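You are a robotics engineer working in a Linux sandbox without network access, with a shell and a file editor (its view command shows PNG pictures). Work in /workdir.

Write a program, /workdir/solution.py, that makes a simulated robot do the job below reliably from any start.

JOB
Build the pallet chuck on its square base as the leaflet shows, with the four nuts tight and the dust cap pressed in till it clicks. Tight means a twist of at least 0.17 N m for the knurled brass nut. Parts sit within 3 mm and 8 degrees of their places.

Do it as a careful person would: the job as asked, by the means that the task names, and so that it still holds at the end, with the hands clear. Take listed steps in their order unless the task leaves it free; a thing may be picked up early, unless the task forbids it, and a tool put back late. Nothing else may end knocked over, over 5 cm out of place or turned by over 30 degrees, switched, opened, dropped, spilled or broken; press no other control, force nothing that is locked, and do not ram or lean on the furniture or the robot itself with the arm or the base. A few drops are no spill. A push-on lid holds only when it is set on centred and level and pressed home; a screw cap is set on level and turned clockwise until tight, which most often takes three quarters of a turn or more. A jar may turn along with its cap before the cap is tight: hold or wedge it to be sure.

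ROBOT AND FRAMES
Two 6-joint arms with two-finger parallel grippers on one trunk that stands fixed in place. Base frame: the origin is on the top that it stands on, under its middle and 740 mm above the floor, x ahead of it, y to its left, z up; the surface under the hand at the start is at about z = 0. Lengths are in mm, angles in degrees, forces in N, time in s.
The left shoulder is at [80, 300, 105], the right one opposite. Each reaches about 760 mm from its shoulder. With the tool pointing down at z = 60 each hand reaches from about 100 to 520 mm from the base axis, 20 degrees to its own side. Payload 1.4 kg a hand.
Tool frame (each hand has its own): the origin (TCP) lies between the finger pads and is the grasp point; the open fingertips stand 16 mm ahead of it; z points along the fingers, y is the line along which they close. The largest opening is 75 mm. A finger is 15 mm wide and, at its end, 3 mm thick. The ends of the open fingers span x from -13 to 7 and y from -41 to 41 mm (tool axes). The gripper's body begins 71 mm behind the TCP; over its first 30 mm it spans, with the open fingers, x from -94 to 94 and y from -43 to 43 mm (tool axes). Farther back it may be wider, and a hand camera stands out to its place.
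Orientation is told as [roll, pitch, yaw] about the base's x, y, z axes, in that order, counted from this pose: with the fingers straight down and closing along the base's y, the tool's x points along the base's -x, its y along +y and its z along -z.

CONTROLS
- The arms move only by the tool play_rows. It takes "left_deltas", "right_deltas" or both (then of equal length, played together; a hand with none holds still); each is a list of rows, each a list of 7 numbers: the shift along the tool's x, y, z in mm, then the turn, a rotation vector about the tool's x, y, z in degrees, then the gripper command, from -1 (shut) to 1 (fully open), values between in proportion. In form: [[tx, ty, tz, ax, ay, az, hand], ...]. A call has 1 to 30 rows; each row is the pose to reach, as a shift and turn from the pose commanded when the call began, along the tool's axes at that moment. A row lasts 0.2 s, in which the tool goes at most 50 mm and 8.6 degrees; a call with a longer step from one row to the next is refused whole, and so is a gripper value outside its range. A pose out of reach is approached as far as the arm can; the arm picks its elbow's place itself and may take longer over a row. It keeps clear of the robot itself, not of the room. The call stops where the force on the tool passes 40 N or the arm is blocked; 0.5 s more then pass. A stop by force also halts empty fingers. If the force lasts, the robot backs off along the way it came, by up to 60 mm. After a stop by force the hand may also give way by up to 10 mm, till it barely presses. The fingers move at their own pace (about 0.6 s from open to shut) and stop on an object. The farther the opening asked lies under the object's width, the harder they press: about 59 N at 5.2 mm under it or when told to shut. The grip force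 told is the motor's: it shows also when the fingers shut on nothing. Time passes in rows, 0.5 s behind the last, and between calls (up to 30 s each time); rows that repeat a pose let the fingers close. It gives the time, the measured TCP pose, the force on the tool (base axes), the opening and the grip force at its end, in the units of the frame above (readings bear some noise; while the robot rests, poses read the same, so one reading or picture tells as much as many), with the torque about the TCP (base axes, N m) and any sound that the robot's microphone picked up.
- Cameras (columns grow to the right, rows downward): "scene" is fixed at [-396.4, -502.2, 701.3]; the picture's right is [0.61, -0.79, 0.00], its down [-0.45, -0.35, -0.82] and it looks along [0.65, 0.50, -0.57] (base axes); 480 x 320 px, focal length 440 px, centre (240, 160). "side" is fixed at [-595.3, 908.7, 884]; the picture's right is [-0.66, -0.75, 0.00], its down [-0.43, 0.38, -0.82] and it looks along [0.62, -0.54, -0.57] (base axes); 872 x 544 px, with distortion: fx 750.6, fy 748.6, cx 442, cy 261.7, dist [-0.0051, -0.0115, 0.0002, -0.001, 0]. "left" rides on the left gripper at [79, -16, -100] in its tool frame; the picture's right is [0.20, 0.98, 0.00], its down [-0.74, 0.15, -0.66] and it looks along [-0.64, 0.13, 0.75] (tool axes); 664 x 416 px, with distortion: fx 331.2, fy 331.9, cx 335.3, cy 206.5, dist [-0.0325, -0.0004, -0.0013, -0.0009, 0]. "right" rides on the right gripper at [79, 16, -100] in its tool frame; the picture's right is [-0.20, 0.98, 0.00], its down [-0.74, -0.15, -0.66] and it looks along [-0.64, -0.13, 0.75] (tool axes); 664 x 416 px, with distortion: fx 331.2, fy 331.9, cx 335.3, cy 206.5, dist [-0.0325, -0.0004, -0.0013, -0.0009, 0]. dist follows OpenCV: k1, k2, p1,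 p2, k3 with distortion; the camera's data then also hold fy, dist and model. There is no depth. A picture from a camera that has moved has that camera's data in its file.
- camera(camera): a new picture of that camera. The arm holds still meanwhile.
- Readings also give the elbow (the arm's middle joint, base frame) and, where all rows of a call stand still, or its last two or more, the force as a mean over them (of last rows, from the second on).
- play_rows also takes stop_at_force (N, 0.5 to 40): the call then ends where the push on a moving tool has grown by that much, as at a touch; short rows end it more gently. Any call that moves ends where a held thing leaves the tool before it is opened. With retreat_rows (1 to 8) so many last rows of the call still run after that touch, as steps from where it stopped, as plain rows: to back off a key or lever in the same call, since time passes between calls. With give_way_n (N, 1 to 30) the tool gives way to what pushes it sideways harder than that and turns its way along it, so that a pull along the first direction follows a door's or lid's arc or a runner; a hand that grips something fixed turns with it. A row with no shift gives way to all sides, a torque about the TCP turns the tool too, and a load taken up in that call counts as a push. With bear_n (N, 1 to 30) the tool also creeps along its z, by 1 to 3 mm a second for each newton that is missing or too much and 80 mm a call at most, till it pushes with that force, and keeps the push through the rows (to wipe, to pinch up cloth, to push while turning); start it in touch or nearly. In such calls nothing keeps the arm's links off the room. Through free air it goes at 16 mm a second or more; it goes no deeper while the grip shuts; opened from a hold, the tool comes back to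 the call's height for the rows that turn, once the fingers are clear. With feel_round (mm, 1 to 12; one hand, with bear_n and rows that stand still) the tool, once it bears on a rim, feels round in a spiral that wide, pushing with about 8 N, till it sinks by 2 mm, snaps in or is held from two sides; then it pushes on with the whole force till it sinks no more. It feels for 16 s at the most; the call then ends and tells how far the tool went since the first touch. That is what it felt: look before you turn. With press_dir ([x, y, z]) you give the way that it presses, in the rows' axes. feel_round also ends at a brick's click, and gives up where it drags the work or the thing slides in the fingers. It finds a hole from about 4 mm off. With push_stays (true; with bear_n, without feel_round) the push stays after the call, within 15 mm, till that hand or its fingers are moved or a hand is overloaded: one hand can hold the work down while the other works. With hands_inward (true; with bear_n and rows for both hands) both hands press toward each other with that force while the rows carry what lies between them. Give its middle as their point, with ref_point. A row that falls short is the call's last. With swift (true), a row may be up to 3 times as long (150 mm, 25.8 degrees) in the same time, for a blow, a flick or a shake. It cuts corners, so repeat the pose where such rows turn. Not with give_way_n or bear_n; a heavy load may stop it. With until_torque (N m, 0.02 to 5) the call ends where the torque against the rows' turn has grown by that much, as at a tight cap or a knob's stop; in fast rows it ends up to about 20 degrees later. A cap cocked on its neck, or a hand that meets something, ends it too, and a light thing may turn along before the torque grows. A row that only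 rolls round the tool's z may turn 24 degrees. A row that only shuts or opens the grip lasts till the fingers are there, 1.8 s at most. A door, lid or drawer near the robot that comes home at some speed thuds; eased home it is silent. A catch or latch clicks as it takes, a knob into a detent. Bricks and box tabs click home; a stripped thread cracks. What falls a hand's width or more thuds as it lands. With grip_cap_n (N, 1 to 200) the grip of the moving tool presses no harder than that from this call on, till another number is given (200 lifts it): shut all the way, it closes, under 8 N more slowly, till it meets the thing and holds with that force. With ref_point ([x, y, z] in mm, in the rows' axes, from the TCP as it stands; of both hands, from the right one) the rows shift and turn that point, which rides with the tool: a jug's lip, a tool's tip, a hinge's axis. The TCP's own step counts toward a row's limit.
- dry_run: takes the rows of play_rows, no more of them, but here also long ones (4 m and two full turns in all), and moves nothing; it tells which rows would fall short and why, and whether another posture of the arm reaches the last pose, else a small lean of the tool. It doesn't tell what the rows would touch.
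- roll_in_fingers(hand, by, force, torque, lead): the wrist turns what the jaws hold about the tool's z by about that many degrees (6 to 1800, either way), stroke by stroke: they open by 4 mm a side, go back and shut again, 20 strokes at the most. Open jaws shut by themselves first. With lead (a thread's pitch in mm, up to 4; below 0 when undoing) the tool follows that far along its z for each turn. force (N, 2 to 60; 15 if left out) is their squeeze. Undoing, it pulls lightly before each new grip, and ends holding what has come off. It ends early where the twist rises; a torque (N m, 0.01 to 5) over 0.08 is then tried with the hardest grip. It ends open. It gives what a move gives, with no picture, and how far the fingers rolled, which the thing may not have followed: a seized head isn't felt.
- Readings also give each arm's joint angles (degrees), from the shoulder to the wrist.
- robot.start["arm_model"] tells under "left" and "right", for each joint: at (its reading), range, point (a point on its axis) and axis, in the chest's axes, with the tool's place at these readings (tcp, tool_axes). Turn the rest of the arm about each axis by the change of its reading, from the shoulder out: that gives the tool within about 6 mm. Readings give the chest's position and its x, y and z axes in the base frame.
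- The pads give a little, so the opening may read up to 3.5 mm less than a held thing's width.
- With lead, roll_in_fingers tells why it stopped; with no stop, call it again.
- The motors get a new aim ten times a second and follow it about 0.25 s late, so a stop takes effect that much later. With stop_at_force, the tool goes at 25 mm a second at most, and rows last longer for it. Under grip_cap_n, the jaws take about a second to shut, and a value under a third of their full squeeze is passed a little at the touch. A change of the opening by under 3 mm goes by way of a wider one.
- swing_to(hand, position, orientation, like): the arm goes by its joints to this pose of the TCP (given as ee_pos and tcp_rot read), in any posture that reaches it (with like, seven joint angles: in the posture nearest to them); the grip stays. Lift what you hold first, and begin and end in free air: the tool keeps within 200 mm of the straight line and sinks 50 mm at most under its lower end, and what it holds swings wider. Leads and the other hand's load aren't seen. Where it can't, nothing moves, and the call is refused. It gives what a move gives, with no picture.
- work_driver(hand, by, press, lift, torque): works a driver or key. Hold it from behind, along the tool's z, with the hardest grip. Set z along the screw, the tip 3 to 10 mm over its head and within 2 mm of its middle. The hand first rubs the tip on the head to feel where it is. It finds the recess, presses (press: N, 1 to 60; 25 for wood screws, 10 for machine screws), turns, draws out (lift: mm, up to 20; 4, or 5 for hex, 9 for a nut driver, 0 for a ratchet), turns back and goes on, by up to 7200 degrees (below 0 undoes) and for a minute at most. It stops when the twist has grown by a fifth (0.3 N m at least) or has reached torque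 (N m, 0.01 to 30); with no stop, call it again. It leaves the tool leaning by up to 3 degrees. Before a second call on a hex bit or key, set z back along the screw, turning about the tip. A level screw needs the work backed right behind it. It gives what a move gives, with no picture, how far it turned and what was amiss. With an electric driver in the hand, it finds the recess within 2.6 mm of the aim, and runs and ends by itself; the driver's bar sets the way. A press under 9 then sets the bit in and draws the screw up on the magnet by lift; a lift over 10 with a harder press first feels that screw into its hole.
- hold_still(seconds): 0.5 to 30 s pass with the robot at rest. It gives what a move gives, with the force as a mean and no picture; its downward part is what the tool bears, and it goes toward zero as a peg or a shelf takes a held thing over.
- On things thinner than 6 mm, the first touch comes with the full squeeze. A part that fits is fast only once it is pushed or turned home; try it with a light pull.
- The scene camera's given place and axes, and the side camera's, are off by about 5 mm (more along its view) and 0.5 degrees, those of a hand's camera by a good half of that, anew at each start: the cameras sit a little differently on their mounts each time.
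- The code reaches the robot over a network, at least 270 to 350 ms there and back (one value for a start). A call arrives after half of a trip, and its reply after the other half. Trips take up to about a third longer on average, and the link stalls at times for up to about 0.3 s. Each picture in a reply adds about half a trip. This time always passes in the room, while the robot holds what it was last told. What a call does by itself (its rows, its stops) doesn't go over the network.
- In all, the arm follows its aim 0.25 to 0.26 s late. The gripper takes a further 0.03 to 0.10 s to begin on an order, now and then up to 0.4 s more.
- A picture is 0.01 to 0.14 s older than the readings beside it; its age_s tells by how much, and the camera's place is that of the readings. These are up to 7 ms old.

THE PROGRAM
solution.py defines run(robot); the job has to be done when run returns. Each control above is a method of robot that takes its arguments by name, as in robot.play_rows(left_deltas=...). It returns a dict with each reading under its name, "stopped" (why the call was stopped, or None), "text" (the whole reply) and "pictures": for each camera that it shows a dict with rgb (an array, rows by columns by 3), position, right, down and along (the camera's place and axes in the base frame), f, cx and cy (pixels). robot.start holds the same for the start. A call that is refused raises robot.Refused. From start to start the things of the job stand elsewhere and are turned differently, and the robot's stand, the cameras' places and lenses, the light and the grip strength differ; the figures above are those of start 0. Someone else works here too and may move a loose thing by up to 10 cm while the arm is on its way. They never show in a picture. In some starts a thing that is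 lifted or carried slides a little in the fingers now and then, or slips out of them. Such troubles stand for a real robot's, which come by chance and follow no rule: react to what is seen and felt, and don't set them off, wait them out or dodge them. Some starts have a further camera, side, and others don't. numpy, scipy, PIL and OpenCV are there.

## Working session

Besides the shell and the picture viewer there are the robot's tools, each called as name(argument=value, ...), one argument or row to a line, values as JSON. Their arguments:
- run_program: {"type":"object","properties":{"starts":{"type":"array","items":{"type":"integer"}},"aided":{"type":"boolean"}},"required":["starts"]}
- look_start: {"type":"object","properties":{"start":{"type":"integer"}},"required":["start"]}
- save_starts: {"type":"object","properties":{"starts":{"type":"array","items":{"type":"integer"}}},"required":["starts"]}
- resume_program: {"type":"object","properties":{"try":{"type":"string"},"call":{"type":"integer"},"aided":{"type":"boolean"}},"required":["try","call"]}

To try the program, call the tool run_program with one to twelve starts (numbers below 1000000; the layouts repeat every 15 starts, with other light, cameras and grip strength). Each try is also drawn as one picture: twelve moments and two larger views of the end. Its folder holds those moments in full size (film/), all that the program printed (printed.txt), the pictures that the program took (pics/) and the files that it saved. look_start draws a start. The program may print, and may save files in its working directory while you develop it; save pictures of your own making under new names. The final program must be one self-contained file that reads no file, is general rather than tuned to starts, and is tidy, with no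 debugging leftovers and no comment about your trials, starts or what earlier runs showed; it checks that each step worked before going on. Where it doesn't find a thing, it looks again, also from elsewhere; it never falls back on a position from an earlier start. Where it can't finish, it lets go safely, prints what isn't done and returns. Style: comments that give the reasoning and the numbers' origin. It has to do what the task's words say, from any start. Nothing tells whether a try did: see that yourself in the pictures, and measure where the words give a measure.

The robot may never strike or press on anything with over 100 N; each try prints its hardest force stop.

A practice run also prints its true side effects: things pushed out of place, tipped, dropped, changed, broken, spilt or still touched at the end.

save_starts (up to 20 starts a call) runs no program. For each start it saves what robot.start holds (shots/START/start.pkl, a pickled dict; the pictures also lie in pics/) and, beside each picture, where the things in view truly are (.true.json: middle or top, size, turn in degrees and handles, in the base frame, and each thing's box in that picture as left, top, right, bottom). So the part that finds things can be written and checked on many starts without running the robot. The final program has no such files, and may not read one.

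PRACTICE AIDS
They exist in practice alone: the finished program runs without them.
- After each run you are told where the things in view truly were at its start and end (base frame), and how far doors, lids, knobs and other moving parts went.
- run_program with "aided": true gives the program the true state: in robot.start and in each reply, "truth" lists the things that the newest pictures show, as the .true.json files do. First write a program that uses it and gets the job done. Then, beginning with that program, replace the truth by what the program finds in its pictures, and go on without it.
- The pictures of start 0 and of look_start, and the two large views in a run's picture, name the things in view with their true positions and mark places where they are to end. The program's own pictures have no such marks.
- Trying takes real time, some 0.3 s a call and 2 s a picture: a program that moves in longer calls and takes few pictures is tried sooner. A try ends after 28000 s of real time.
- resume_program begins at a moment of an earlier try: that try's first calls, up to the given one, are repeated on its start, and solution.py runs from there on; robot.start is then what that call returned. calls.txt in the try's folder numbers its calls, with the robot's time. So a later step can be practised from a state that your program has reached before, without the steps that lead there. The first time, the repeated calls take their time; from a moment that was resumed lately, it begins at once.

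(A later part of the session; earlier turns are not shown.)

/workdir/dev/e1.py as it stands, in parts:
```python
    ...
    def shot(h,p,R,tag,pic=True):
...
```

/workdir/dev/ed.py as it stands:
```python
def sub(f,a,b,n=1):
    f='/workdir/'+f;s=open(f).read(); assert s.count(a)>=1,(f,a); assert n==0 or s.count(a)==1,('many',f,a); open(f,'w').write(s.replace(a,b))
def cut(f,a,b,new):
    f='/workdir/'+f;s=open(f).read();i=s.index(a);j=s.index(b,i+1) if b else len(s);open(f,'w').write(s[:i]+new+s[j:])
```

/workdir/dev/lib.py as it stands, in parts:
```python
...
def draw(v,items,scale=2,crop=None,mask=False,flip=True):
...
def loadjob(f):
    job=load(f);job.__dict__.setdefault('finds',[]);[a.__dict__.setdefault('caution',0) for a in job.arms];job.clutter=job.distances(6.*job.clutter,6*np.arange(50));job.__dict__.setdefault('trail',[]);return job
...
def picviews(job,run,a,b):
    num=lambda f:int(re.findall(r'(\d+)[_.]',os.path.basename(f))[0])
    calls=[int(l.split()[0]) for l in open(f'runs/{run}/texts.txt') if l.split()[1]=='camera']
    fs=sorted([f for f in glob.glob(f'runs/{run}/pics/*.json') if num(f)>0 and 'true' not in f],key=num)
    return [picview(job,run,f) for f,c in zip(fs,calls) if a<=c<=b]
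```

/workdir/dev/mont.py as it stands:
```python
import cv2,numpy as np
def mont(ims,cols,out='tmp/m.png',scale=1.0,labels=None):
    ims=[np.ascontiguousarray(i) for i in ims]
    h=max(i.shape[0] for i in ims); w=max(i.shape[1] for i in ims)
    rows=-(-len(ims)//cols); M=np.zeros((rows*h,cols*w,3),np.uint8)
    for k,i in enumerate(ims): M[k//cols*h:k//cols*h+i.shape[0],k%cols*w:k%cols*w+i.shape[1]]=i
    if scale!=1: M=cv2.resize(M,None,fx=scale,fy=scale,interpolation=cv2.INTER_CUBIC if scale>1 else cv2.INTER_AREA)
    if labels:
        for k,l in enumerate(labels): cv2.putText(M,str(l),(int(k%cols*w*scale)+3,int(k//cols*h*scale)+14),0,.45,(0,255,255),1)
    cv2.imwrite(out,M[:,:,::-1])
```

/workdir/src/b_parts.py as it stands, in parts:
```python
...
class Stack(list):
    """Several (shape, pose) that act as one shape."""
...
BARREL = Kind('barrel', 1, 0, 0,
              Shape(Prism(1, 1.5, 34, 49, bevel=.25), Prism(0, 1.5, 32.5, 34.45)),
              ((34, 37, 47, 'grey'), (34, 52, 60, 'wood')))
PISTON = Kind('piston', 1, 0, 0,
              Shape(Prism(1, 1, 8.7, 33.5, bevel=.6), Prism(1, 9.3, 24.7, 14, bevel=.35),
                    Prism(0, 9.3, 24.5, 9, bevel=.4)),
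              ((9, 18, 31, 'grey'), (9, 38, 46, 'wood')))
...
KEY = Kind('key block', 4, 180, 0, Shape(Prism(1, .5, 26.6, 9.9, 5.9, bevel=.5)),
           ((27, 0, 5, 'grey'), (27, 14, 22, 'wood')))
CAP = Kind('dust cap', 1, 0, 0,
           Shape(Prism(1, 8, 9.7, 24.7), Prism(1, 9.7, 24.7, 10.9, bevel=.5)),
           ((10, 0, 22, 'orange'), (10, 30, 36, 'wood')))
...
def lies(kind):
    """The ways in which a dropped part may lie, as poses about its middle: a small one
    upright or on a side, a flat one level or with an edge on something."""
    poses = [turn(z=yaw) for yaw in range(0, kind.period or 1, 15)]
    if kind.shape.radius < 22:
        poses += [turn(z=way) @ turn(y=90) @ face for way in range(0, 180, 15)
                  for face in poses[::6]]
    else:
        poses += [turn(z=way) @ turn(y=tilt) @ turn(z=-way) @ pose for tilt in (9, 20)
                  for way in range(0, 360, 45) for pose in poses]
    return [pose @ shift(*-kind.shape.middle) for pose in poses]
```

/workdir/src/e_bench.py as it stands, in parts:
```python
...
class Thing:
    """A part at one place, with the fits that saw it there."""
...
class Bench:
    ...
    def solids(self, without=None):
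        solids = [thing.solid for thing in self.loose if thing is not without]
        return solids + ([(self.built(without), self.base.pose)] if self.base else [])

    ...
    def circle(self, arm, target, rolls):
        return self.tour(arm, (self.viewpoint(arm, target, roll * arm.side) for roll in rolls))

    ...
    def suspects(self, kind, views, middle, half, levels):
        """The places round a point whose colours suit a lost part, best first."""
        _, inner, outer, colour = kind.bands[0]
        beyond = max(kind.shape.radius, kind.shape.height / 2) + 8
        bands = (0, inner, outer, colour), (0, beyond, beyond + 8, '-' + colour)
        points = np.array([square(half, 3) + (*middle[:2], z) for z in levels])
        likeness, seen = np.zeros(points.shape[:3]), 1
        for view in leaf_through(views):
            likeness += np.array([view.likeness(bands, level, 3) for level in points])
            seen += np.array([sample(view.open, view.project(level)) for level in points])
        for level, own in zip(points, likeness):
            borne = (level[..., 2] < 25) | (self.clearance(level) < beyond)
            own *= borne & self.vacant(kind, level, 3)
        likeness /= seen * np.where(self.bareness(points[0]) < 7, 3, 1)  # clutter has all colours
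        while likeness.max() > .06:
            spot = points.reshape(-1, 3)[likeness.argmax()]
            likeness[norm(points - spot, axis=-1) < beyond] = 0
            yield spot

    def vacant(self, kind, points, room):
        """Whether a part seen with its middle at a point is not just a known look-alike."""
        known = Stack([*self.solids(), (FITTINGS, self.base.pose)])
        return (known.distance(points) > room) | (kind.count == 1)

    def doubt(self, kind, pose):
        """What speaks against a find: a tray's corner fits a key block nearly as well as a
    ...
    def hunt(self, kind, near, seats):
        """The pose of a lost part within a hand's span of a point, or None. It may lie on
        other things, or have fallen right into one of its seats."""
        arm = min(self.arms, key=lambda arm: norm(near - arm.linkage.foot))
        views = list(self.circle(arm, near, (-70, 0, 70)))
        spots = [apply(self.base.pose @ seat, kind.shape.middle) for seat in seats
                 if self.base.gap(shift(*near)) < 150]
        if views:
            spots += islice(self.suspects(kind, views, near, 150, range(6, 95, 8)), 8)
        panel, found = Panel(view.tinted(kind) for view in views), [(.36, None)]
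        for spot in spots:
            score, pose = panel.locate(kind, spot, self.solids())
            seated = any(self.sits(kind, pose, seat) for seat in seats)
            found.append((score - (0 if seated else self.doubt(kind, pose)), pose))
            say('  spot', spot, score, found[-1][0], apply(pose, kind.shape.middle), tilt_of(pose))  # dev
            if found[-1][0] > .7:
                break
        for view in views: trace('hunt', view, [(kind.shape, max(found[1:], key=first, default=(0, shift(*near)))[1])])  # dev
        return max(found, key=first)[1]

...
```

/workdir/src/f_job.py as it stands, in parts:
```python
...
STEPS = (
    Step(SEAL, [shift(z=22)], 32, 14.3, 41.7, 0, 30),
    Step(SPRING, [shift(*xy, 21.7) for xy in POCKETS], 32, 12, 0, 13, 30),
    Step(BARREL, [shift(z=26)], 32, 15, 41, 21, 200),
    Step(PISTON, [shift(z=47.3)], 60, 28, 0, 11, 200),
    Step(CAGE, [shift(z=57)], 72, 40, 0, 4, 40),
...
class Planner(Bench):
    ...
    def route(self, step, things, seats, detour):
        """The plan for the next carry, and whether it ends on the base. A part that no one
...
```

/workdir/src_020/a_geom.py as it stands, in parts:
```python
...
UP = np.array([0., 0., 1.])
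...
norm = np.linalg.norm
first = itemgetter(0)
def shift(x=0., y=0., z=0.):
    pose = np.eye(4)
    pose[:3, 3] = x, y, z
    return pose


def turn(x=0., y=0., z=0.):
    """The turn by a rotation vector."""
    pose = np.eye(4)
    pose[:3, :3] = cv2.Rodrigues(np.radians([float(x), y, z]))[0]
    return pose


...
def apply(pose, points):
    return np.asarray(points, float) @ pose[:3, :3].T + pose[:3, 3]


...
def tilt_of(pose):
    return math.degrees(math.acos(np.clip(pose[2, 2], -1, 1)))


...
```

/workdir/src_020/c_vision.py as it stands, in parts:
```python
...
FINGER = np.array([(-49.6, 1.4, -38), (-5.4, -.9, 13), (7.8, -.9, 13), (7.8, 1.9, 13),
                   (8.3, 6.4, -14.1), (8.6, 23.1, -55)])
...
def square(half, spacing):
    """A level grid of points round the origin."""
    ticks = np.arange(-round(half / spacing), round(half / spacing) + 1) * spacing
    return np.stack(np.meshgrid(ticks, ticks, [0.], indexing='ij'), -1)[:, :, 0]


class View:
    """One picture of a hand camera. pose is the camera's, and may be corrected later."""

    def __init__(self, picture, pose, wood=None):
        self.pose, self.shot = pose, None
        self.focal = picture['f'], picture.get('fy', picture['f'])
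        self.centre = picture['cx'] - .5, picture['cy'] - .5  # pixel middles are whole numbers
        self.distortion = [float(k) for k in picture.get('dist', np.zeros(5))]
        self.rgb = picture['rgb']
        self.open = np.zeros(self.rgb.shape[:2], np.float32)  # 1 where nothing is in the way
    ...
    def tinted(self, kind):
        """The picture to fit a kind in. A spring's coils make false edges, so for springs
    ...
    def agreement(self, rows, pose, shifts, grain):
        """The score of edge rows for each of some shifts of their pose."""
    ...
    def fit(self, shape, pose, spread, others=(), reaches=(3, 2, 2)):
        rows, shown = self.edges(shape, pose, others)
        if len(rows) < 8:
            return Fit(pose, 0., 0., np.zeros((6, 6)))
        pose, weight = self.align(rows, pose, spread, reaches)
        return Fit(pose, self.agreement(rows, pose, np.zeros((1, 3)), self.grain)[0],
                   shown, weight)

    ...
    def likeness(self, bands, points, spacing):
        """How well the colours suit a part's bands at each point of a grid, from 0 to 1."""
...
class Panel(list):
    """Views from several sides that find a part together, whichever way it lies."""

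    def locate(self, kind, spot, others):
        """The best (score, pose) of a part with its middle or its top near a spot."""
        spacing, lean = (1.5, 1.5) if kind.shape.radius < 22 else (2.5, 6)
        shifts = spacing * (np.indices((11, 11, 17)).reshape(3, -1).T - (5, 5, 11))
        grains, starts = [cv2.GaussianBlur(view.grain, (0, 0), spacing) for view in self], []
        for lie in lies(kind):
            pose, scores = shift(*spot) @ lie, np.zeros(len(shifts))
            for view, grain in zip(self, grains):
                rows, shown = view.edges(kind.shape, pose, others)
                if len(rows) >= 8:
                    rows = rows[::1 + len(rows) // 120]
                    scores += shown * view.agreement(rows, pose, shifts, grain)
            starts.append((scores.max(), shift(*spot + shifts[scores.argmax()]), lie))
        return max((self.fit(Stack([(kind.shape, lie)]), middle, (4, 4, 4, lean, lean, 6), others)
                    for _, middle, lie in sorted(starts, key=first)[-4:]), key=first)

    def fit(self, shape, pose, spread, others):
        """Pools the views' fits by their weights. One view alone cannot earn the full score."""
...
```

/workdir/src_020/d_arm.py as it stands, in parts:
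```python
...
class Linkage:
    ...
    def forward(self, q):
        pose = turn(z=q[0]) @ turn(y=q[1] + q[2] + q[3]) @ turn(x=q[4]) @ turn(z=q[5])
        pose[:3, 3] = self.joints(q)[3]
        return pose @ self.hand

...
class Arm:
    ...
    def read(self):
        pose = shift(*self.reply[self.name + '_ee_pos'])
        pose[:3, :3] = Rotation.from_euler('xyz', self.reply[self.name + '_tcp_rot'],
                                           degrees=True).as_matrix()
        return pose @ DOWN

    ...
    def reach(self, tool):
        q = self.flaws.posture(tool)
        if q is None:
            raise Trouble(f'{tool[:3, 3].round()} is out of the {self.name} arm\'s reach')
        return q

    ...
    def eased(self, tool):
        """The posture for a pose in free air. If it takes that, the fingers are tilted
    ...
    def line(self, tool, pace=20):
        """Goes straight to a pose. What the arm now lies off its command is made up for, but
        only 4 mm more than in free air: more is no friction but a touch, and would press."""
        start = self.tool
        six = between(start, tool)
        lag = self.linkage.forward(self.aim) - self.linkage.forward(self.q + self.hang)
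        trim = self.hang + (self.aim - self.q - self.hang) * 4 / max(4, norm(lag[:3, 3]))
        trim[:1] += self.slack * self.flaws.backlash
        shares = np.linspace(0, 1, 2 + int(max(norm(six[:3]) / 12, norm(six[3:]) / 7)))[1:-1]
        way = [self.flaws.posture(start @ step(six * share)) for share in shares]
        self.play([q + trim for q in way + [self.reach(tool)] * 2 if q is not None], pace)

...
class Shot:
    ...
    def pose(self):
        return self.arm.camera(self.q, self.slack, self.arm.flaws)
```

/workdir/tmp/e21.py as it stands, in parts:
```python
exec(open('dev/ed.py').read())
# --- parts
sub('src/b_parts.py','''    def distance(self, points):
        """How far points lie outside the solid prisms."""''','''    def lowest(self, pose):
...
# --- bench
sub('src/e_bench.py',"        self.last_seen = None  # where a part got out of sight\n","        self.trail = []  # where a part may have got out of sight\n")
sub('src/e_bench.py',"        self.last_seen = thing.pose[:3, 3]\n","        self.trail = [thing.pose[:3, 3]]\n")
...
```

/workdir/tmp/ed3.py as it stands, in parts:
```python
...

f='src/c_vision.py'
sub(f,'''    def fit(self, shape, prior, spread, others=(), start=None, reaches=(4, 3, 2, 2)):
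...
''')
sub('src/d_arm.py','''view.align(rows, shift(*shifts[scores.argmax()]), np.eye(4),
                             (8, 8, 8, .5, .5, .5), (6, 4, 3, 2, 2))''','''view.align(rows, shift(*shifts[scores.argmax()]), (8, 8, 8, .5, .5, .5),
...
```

```bash
cd /workdir && cat dev/tail.py; grep -a -E '^(5[4-9]|6[0-9]) ' runs/022_*73/texts.txt | cut -c1-420
```

```text
# ---- development hooks
cv2.setNumThreads(1)
import pickle, os, time, traceback, io, sys
np.set_printoptions(suppress=True, precision=1, linewidth=200, legacy='1.25')
_T0 = time.time(); _N = [0, 0]; _LOG = open('log.txt', 'w'); _R = []
def say(*a):
    print(f'{_N[0]}', *[f'{x:.2f}' if isinstance(x, (float, np.floating)) else ' '.join(str(x).split()) if isinstance(x, np.ndarray) else x for x in a], file=_LOG, flush=True)
def state(arm):
    lag = (arm.linkage.forward(arm.q) - arm.linkage.forward(arm.aim))[:3, 3]
    return ' '.join(f'lag{lag} F{np.array(arm.reply[arm.name + "_wrist_force"]).round()} w{arm.opening}'.split())
def offset(job, arm, seat):
    return (DOWN[:3, :3] @ arm.tool[:3, :3].T @ ((arm.tool @ arm.held.pose - job.base.pose @ shift(z=job.height(arm) - seat[2, 3]) @ seat)[:3, 3]))[:2]
def trace(tag, v, items, fit=None, *more):
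    say(tag, *((fit.score, fit.shown) if fit else ()), *more)
    _N[1] += 1
    os.makedirs('tr', exist_ok=True)
    v2 = dict(pose=v.pose, focal=v.focal, centre=v.centre, distortion=v.distortion, open=np.packbits(v.open > .5), png=cv2.imencode('.png', v.rgb)[1] if getattr(v, 'saved', None) is None else v.saved)
    name = f'tr/{_N[0]:04d}_{_N[1]:04d}_{tag}.pkl'
    if getattr(v, 'saved', None) is None: v.saved = name
    arm = v.shot.arm
    _dump((v2, items, dict(arm=arm.name, tool=arm.tool, opening=arm.opening, wood=arm.window.wood)), name)
class _P(pickle.Pickler):
    def persistent_id(self, o):
        if isinstance(o, _Proxy): return 'robot'
        if isinstance(o, type) and globals().get(o.__name__) is o and o.__module__ == __name__: return 'c' + o.__name__
        for i, k in enumerate(KINDS):
            if o is k: return f'k{i}'
            if o is k.shape: return f's{i}'
class _U(pickle.Unpickler):
    def persistent_load(self, p):
        return _R[0] if p == 'robot' else globals()[p[1:]] if p[0] == 'c' else KINDS[int(p[1:])] if p[0] == 'k' else KINDS[int(p[1:])].shape
def _dump(o, name):
    with open(name, 'wb') as f: _P(f).dump(o)
def checkpoint(job):
    if job.clutter is None: return
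    for a in job.arms:
        for k in ('rgb', 'light', 'grain', 'colours'): a.window.__dict__.pop(k, None)
    c = job.clutter; job.clutter = np.uint8((c <= 0).sum(2))
    _dump(job, f'state_{_N[0]}.pkl'); job.clutter = c
    say('CHECKPOINT real', round(time.time() - _T0), 'sim', round(_R[0].time), 'cpu', round(time.process_time()), 'MB', __import__('resource').getrusage(0).ru_maxrss // 1024)
class _Abort(BaseException): pass
class _Proxy:
    def __init__(self, r): self.r = r; self.start = r.start; self.Refused = r.Refused; self.time = 0; self.txt = open('texts.txt', 'w')
    def __getattr__(self, k):
        def call(**kw):
            if time.time() - _T0 > LIMIT: raise _Abort('GUARD: real time is up')
            try: rep = getattr(self.r, k)(**kw)
            except self.Refused as e:
                say('REFUSED', k, e); raise
            _N[0] += 1; self.time = rep.get('time', self.time)
            extra = [l for l in rep['text'].split('\n') if not l.startswith(('left_', 'right_', 'chest', 'time'))]
            print(_N[0], k, {a: b for a, b in kw.items() if 'deltas' not in a}, extra, file=self.txt, flush=True)
            if rep.get('stopped') or 'sound' in rep['text'] or (k != 'dry_run' and any('joints allow' not in l and l != 'taken' for l in extra)): say('  !!', k, extra)
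            return rep
        return call
_run = run
def run(robot):
    say('ENV', {k: v for k, v in os.environ.items() if 'THREADS' in k}, cv2.getNumThreads())
    robot = _Proxy(robot); _R.append(robot)
    try:
        if RESUME and robot.start.get('time', 0) > 0:
            job = _U(io.BytesIO(__import__('zlib').decompress(__import__('base64').b64decode(RESUME[1])))).load(); _N[0] = RESUME[0]
            job.clutter = job.distances(6. * job.clutter, 6 * np.arange(50)); job.__dict__.setdefault('trail', [])
            (globals().get('experiment') or Job.build)(job)
        elif 'experiment' in globals():
            experiment(Job(robot))
        else: _run(robot)
    except (Exception, _Abort):
        say(traceback.format_exc()); print(traceback.format_exc()[-300:])
    say('END real', round(time.time() - _T0), 'sim', round(robot.time))
54 camera {'camera': 'left'} ['taken']
55 play_rows {'grip_cap_n': 200, 'swift': False} ["left joints allow a turn about the tool's z of: [120.0, -120.0]"]
56 play_rows {'grip_cap_n': 200, 'swift': False} ["right joints allow a turn about the tool's z of: [100.0, -130.0]"]
57 camera {'camera': 'right'} ['taken']
58 play_rows {'grip_cap_n': 200, 'swift': False} ["right joints allow a turn about the tool's z of: [100.0, -130.0]"]
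59 play_rows {'grip_cap_n': 200, 'swift': False} ["right joints allow a turn about the tool's z of: [100.0, -130.0]"]
60 camera {'camera': 'right'} ['taken']
61 play_rows {'grip_cap_n': 200, 'swift': False} ["right joints allow a turn about the tool's z of: [100.0, -130.0]"]
62 play_rows {'grip_cap_n': 200, 'swift': False} ["right joints allow a turn about the tool's z of: [100.0, -130.0]"]
63 play_rows {'grip_cap_n': 200, 'swift': False} ["right joints allow a turn about the tool's z of: [100.0, -130.0]"]
64 play_rows {'grip_cap_n': 200, 'swift': False} ["right joints allow a turn about the tool's z of: [100.0, -130.0]"]
65 play_rows {'grip_cap_n': 200, 'swift': False} ["right joints allow a turn about the tool's z of: [100.0, -130.0]"]
66 play_rows {'grip_cap_n': 200, 'swift': False} ["right joints allow a turn about the tool's z of: [100.0, -130.0]"]
67 play_rows {'grip_cap_n': 200, 'swift': False} ["right joints allow a turn about the tool's z of: [100.0, -130.0]"]
68 play_rows {'grip_cap_n': 200, 'swift': False} ["right joints allow a turn about the tool's z of: [100.0, -130.0]"]
69 play_rows {'grip_cap_n': 200, 'swift': False} ["right joints allow a turn about the tool's z of: [130.0, -120.0]"]
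```

```bash
cd /workdir && export OMP_NUM_THREADS=1 OPENBLAS_NUM_THREADS=1 && python tmp/v1.py "s=1 n=2 raw=1" 022_start73,0057*pick 022_start73,0060*pick 2>&1 | tail -3; cat tmp/v1.py; grep -a -E '^ *(5[6-9]|6[0-8])[ :.]' runs/022_start73/calls.txt | cut -c1-200; for d in runs/0[12]*_start{13,28,43,58}; do [ -f $d/log.txt ] && (echo $d; grep -a -E 'PLAN key|TROUBLE' $d/log.txt | cut -c1-150); done
```

```text
1
1
import subprocess,cv2,numpy as np,sys
rows=[]
for a in sys.argv[2:]:
    run,*p=a.split(',')
    subprocess.run(['python','dev/show.py',run,*p,*sys.argv[1].split()]);rows.append(cv2.imread('tmp/m.png'))
w=max(r.shape[1] for r in rows);cv2.imwrite('tmp/m.png',np.vstack([np.pad(r,((0,0),(0,w-r.shape[1]),(0,0))) for r in rows]))
56 142.8 s play_rows
57 143.1 s camera
58 144.7 s play_rows
59 145.9 s play_rows
60 146.1 s camera
61 147.8 s play_rows
62 149.0 s play_rows
63 150.2 s play_rows
64 151.4 s play_rows
65 152.6 s play_rows
66 153.8 s play_rows
67 155.0 s play_rows
68 156.6 s play_rows
runs/016_start28
runs/017_start43
276 TROUBLE the left arm stopped: stopped in row 9 (left hand): the held thing left the tool; the commanded pose is now the measured one [ 21.5 6.3 6.
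742 PLAN key block 2.55 2.55 True right [ 433. -428.8] 8.00 12
765 PLAN key block 6.56 6.56 True right [ 566.4 -242.5] 24.00 12
810 PLAN key block 7.04 7.04 True right [472.5 -30.6] 16.00 20
832 PLAN key block 7.27 7.27 True right [ 608.5 -361.9] 24.00 12
917 TROUBLE the dust cap does not click [-46.5 25.4 -19.1 -20.2 1.5 6.7]
945 TROUBLE the dust cap does not click [ 48.2 27.5 -21.7 -20.9 2.7 2.6]
975 TROUBLE the dust cap does not click [-48.9 23.8 -17.3 -17.6 -5.9 -50.9]
1003 TROUBLE the dust cap does not click [-44.8 23.6 -16.2 -19. 7. 48.7]
1032 TROUBLE the dust cap does not click [ 46.8 27.3 -20.9 -18.8 -3.1 -40. ]
1061 TROUBLE the dust cap does not click [ -53.6 19.5 -8.1 -16.5 2.7 -107.9]
1090 TROUBLE the dust cap does not click [-39.7 20.1 -8.9 -16.2 -1.6 105.3]
1119 TROUBLE the dust cap does not click [ 49.7 27.7 -21.1 -18.8 8.8 46. ]
1147 TROUBLE the dust cap does not click [ 42.2 21.5 -10.6 -16.9 4.6 -111.7]
```

View /workdir/tmp/m.png

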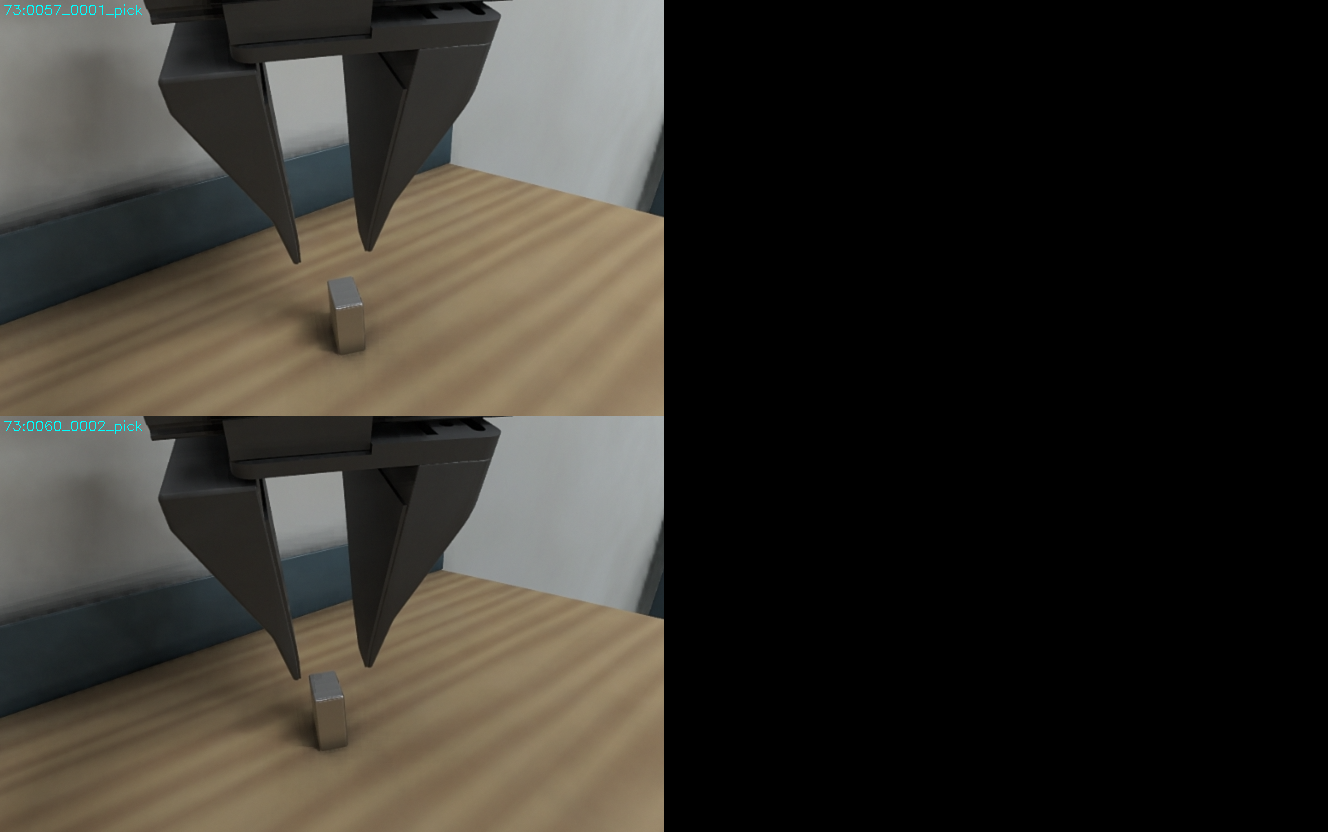

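```bash
cd /workdir && export OMP_NUM_THREADS=1 OPENBLAS_NUM_THREADS=1 && cat > tmp/k73.py <<'E'
exec(open('dev/lib.py').read())
job=loadjob('runs/022_start73/state_54.pkl')
far=[t for t in job.loose if t.kind is KEY and t.pose[0,3]>580]
plan,_=job.route(STEPS[7],far,STEPS[7].seats,True)
arm=plan.arm;thing=plan.thing
tips = apply(thing.pose @ plan.take, FINGER[1:3] + [0, 0, 3.5])
above = 26.6 - tips[:, 2].min() + 4
g=arm.eased(shift(z=above + 12) @ thing.pose @ plan.take)
vs=picviews(job,'022_start73',57,60)
print('goal',g,'from',arm.q)
print('hang',g-vs[0].shot.q,(arm.linkage.forward(g)-arm.linkage.forward(vs[0].shot.q))[:3,3])
g2=arm.reach(shift(z=above) @ thing.pose @ plan.take)
print(g2-vs[1].shot.q,(arm.linkage.forward(g2)-arm.linkage.forward(vs[1].shot.q))[:3,3])
E
python tmp/k73.py; grep -a -h -E ' grip \[' runs/020_*/log.txt runs/022_*/log.txt | python -c "
import sys,re,numpy as np
L=[];M=[]
for l in sys.stdin:
    a=re.findall(r'\[(.*?)\]',l);M.append(np.array(a[0].split(),float)[:3]);L.append(np.array(a[1].split(),float))
L=np.array(L);M=np.array(M);print(len(L),np.percentile(L,[0,1,10,50,90,99,100],axis=0));print(np.percentile(abs(M),[50,90,99,100],axis=0))"; grep -a -c 'does not get to' runs/020_*/log.txt runs/022_*/log.txt | grep -v ':0'
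```

```text
PLAN key block 6.508253031638345 6.508253031638345 True right [ 608.84 -361.42] 24.0 12
goal [ -5.77  57.71 -56.04 -25.51  -6.   -14.85] from [-55.27  -2.4    6.54  -4.71   0.53   2.77]
hang [-0.32 -1.99  4.53 -2.24  0.13  0.11] [-3.74 -2.41 -3.39]
[ 0.39  1.   -1.27  0.79  0.05 -0.25] [ 0.78  3.98 -3.17]
345 [[-2.8   -4.1   -5.1  ]
 [-2.168 -3.324 -4.156]
 [-1.    -1.3   -1.4  ]
 [ 0.     0.     0.3  ]
 [ 1.4    1.16   2.4  ]
 [ 4.436  2.956  6.768]
 [ 5.4    3.2   11.   ]]
[[0.4   0.4   0.8  ]
 [1.2   0.96  1.8  ]
 [2.056 1.8   3.256]
 [3.2   3.3   6.4  ]]
runs/022_start63/log.txt:4
runs/022_start73/log.txt:1
```

```bash
cd /workdir && export OMP_NUM_THREADS=1 OPENBLAS_NUM_THREADS=1 && python - <<'E'
exec(open('dev/ed.py').read())
sub('src/d_arm.py','''        """Goes straight to a pose. What the arm now lies off its command is made up for, but
        only 4 mm more than in free air: more is no friction but a touch, and would press."""
''','''        """Goes straight to a pose. What the arm now lies off its command is made up for, but
        only 4 mm more than in free air: more is no friction but a touch, and would press. An
        empty hand is allowed 10 sideways, which the friction takes at full reach."""
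''')
sub('src/d_arm.py','''        trim = self.hang + (self.aim - self.q - self.hang) * 4 / max(4, norm(lag[:3, 3]))
''','''        lag = norm(lag[:3, 3] * (1 if self.held else [.4, .4, 1]))
        trim = self.hang + (self.aim - self.q - self.hang) * 4 / max(4, lag)
''')
E
cat > tmp/h2.py <<'E'
exec(open('dev/lib.py').read())
cv2.setNumThreads(1)
def trace(*a): pass
CASES=[('022_start63',68,69,76,BARREL,(337,22)),('022_start63',68,77,82,BARREL,(487,319)),('022_start67',68,69,76,BARREL,(395,-276)),('022_start68',None,211,218,BARREL,None),('022_start64',220,221,228,CAP,(400,-56)),('022_start73',None,185,192,CAP,None)]
def case(c):
    run,n,a,b,kind,near=c;num=lambda f:int(re.findall(r'state_(\d+)',f)[0])
    job=loadjob(max([f for f in glob.glob(f'runs/{run}/state_*.pkl') if num(f)<=a],key=num))
    if near is None: near=job.trail[0][:2]
    return job,picviews(job,run,a,b),kind,np.r_[near,0.]
if __name__=='__main__':
    ims=[]
    for c in CASES:
        job,views,kind,near=case(c);print(c[0],near,len(views))
        ims+=[cv2.resize(v.rgb[::-1,::-1],None,fx=.75,fy=.75,interpolation=cv2.INTER_AREA) for v in views]
    mont(ims,3)
E
python tmp/h2.py
```

```text
022_start63 [337.  22.   0.] 3
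022_start63 [487. 319.   0.] 3
022_start67 [ 395. -276.    0.] 3
022_start68 [357.59 104.7    0.  ] 3
022_start64 [400. -56.   0.] 3
022_start73 [ 335.36 -258.33    0.  ] 3
```

View /workdir/tmp/m.png

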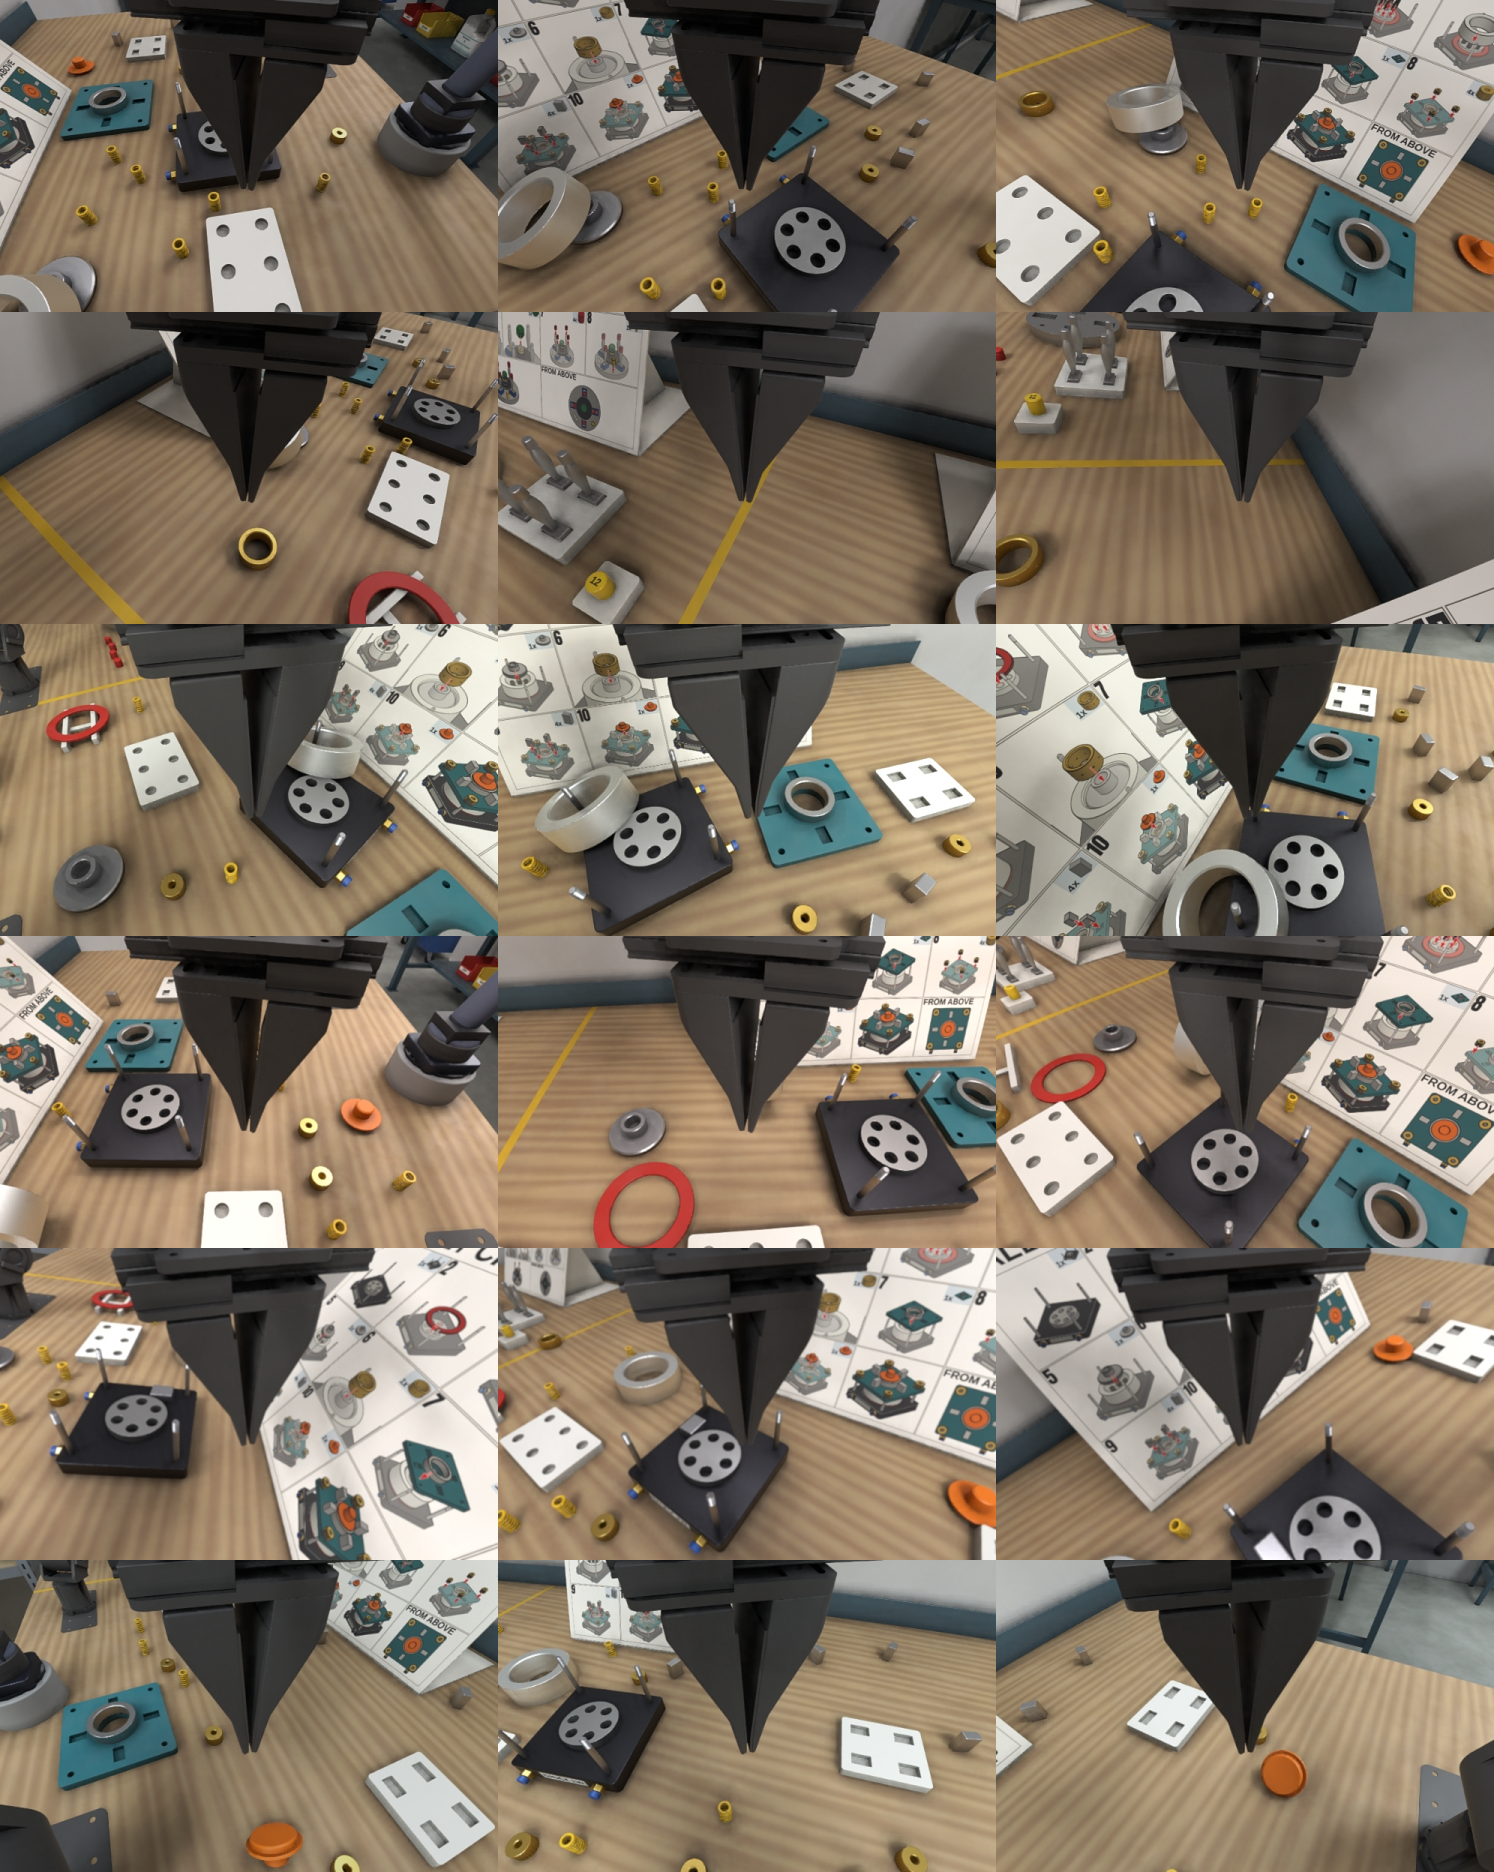

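```bash
cd /workdir && export OMP_NUM_THREADS=1 OPENBLAS_NUM_THREADS=1 && cat > tmp/h3.py <<'E'
exec(open('tmp/h2.py').read().split("if __name__")[0])
def outlines(self, kind, middle, half, others):
    sp=5
    shifts=np.array([square(half,sp)+(*middle[:2],z) for z in range(16,62,sp)]).reshape(-1,3)
    grains=[cv2.GaussianBlur(v.grain*v.open[...,None],(0,0),3) for v in self]
    L=[turn(z=w)@turn(y=t)@shift(*-kind.shape.middle) for t,n in ((0,1),(15,6),(30,12)) for w in np.arange(n)*360/n]
    out=[]
    for lie in L:
        sc=0
        for v,g in zip(self,grains):
            rows=kind.shape.rims[kind.shape.rims[:,6]>.5][::4]
            sc=sc+v.agreement(rows,shift(*middle)@lie,shifts-middle,g)
        out.append((sc.max(),shifts[sc.argmax()],tilt_of(lie),shift(*shifts[sc.argmax()]),lie))
    return sorted(out,key=first)[::-1]
def one(c):
    job,views,kind,near=case(c);t0=time.time();o=[c[0]]
    r=outlines(views,kind,near,150,job.solids());o.append(time.time()-t0)
    fits=[]
    for s,p,t,m,lie in r[:6]:
        f=Panel(views).fit(Stack([(kind.shape,lie)]),m,(4,4,4,8,8,6),job.solids());fits.append(f)
        o.append(f'{s:.2f} {p} {t:.0f} -> {f[0]:.2f} {apply(f[1],kind.shape.middle)} {tilt_of(f[1]):.0f} doubt {job.doubt(kind,f[1])}')
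    print(*o,sep='\n')
    return [draw(v,[(kind.shape,max(fits,key=first)[1])],1,300) for v in views]
if __name__=='__main__':
    from multiprocessing import Pool
    mont(sum(Pool(2).map(one,[CASES[0],CASES[2]],1),[]),3)
E
time python tmp/h3.py
```

```text
022_start63
2.6008996963500977
0.44 [462. 147.  31.] 15 -> 0.69 [459.34 148.27  32.19] 17 doubt 0.0
0.40 [412.  92.  16.] 30 -> 0.11 [413.82  93.64  15.99] 29 doubt 1
0.36 [472. -38.  16.] 30 -> 0.27 [474.84 -38.25  14.4 ] 30 doubt 1
0.36 [452. 127.  16.] 30 -> 0.21 [452.12 128.51  17.73] 28 doubt 1
0.35 [447. 127.  21.] 30 -> 0.22 [451.8  128.57  17.32] 30 doubt 1
0.34 [457. 122.  16.] 30 -> 0.16 [459.5  126.03  16.34] 35 doubt 1
022_start67
2.636188268661499
0.56 [ 410. -241.   16.] 15 -> 0.26 [ 408.76 -241.53   14.16] 23 doubt 1
0.54 [ 410. -246.   16.] 30 -> 0.27 [ 409.75 -242.58   14.03] 27 doubt 1
0.52 [ 405. -241.   16.] 15 -> 0.20 [ 408.67 -240.18   13.24] 12 doubt 1
0.51 [ 410. -241.   16.] 0 -> 0.20 [ 409.4  -239.08   15.6 ] 8 doubt 1
0.50 [ 410. -241.   16.] 15 -> 0.21 [ 408.97 -240.18   13.91] 11 doubt 1
0.48 [ 470. -181.   16.] 15 -> 0.28 [ 469.9  -179.46   16.19] 12 doubt 1
real	0m3.788s
user	0m7.121s
sys	0m0.068s
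```

```bash
cd /workdir && export OMP_NUM_THREADS=1 OPENBLAS_NUM_THREADS=1 && python - <<'E'
exec(open('dev/ed.py').read())
sub('src/c_vision.py','''class View:
''','''def best_of(points, scores, least, apart):
    """The points that score highest, best first, and no two of them close together."""
    while scores.max() > least:
        spot = points.reshape(-1, 3)[scores.argmax()]
        scores[norm(points - spot, axis=-1) < apart] = 0
        yield spot


class View:
''')
sub('src/c_vision.py','''    def locate(self, kind, spot, others):
        """The best (score, pose)''','''    def outlines(self, kind, middle, half):
        """The places round a point where edges suggest a large part, best first."""
        shifts = np.vstack([square(half, 5).reshape(-1, 3) + z * UP for z in range(12, 63, 5)])
        rows = kind.shape.rims[kind.shape.rims[:, 6] > .5][::4]
        grains = [cv2.GaussianBlur(view.grain * view.open[..., None], (0, 0), 3) for view in self]
        scores = np.max([sum(view.agreement(rows, shift(*middle[:2]) @ lie, shifts, grain)
                             for view, grain in zip(self, grains)) for lie in lies(kind)], 0)
        return best_of(shifts + (*middle[:2], 0), scores, .3, 30)

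    def locate(self, kind, spot, others):
        """The best (score, pose)''')
cut('src/e_bench.py','''        while likeness.max() > .06:''','''    def vacant''','''        return best_of(points, likeness, .06, beyond)

''')
sub('src/e_bench.py','''        if views:
            spots += islice(self.suspects(kind, views, near, 150, range(6, 95, 8)), 8)
        panel, found = Panel(view.tinted(kind) for view in views), [(.36, None)]
''','''        spots += islice(self.suspects(kind, views, near, 150, range(6, 95, 8)), 8)
        panel, found = Panel(view.tinted(kind) for view in views), [(.36, None)]
        if panel and kind in (BARREL, PISTON):  # tilted, bright metal mirrors the wood
            spots += islice(panel.outlines(kind, near, 150), 4)
''')
sub('src/e_bench.py','''        views = list(self.circle(arm, near, (-70, 0, 70)))
''','''        views = list(self.circle(arm, near, (-70, 0, 70)))
        if not views:
            return None
''')
sub('src/e_bench.py','if panel and kind in','if kind in')
sub('src/b_parts.py','for tilt in (9, 20)','for tilt in (9, 19, 30)')
E
cat > tmp/h4.py <<'E'
exec(open('tmp/h2.py').read().split("if __name__")[0])
def one(c):
    global say
    o=[c[0]]
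    def say(*a): o.append(' '.join(str(np.round(x,2)) if not isinstance(x,str) else x for x in a))
    job,views,kind,near=case(c);t0=time.time();job.circle=lambda *a:views
    pose=job.hunt(kind,near,[s for s in STEPS if s.kind is kind][0].seats);o.append(time.time()-t0)
    if pose is not None:
        job.loose.append(Thing(kind,pose));st=[s for s in STEPS if s.kind is kind][0]
        p,_=job.route(st,job.loose[-1:],st.seats,True);say('q',p.arm.reach(pose@p.take))
    print(*o,sep='\n')
    return [draw(v,[(kind.shape,pose if pose is not None else shift(*near))],1,300) for v in views]
if __name__=='__main__':
    from multiprocessing import Pool
    mont(sum(Pool(2).map(one,[CASES[int(i)] for i in sys.argv[1:]],1),[]),3)
E
time python tmp/h4.py 0 2 4
```

```text
multiprocessing.pool.RemoteTraceback: 
"""
Traceback (most recent call last):
  File "/workdir/tmp/h4.py", line 7, in one
    pose=job.hunt(kind,near,[s for s in STEPS if s.kind is kind][0].seats);o.append(time.time()-t0)
                            ~~~~~~~~~~~~~~~~~~~~~~~~~~~~~~~~~~~~^^^
IndexError: list index out of range
"""

The above exception was the direct cause of the following exception:

Traceback (most recent call last):
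  File "/workdir/tmp/h4.py", line 15, in <module>
    mont(sum(Pool(2).map(one,[CASES[int(i)] for i in sys.argv[1:]],1),[]),3)
             ~~~~~~~~~~~^^^^^^^^^^^^^^^^^^^^^^^^^^^^^^^^^^^^^^^^^^^^^
IndexError: list index out of range

real	0m0.753s
user	0m0.951s
sys	0m0.055s
```

View /workdir/tmp/m.png

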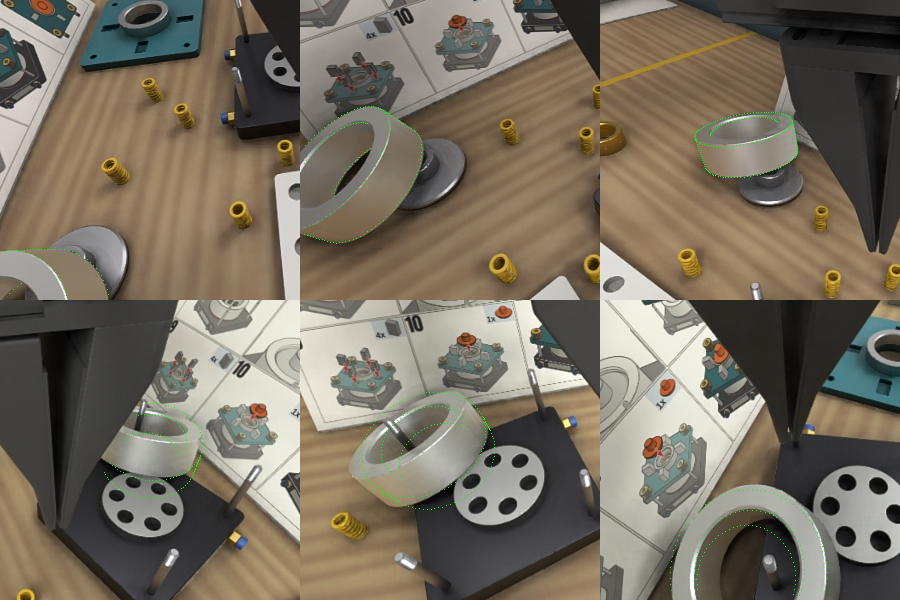

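```bash
cd /workdir && export OMP_NUM_THREADS=1 OPENBLAS_NUM_THREADS=1 && sed -i 's/    global say/    global say\n    c=CASES[c]/; s/\[CASES\[int(i)\] for/[int(i) for/' tmp/h4.py && time python tmp/h4.py 0 2 4
```

```text
multiprocessing.pool.RemoteTraceback: 
"""
Traceback (most recent call last):
  File "/workdir/tmp/h4.py", line 11, in one
    p,_=job.route(st,job.loose[-1:],st.seats,True);say('q',p.arm.reach(pose@p.take))
        ~~~~~~~~~^^^^^^^^^^^^^^^^^^^^^^^^^^^^^^^^^
  File "/workdir/src/f_job.py", line 120, in route
    say('PLAN', step.kind.name, cost, direct.cost, final, plan.arm.name, plan.thing.pose[:2, 3], 180 - tilt_of(plan.take), plan.width)  # dev
    ~~~^^^^^^^^^^^^^^^^^^^^^^^^^^^^^^^^^^^^^^^^^^^^^^^^^^^^^^^^^^^^^^^^^^^^^^^^^^^^^^^^^^^^^^^^^^^^^^^^^^^^^^^^^^^^^^^^^^^^^^^^^^^^^^^
  File "/workdir/tmp/h4.py", line 6, in say
    def say(*a): o.append(' '.join(str(np.round(x,2)) if not isinstance(x,str) else x for x in a))
                          ~~~~~~~~^^^^^^^^^^^^^^^^^^^^^^^^^^^^^^^^^^^^^^^^^^^^^^^^^^^^^^^^^^^^^^^
  File "/workdir/tmp/h4.py", line 6, in <genexpr>
    def say(*a): o.append(' '.join(str(np.round(x,2)) if not isinstance(x,str) else x for x in a))
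                                       ~~~~~~~~^^^^^
numpy._core._exceptions._UFuncOutputCastingError: Cannot cast ufunc 'multiply' output from dtype('float64') to dtype('bool') with casting rule 'same_kind'
"""

The above exception was the direct cause of the following exception:

Traceback (most recent call last):
  File "/workdir/tmp/h4.py", line 16, in <module>
    mont(sum(Pool(2).map(one,[int(i) for i in sys.argv[1:]],1),[]),3)
             ~~~~~~~~~~~^^^^^^^^^^^^^^^^^^^^^^^^^^^^^^^^^^^^^^
numpy._core._exceptions._UFuncOutputCastingError: Cannot cast ufunc 'multiply' output from dtype('float64') to dtype('bool') with casting rule 'same_kind'

real	0m22.389s
user	0m40.742s
sys	0m0.076s
```

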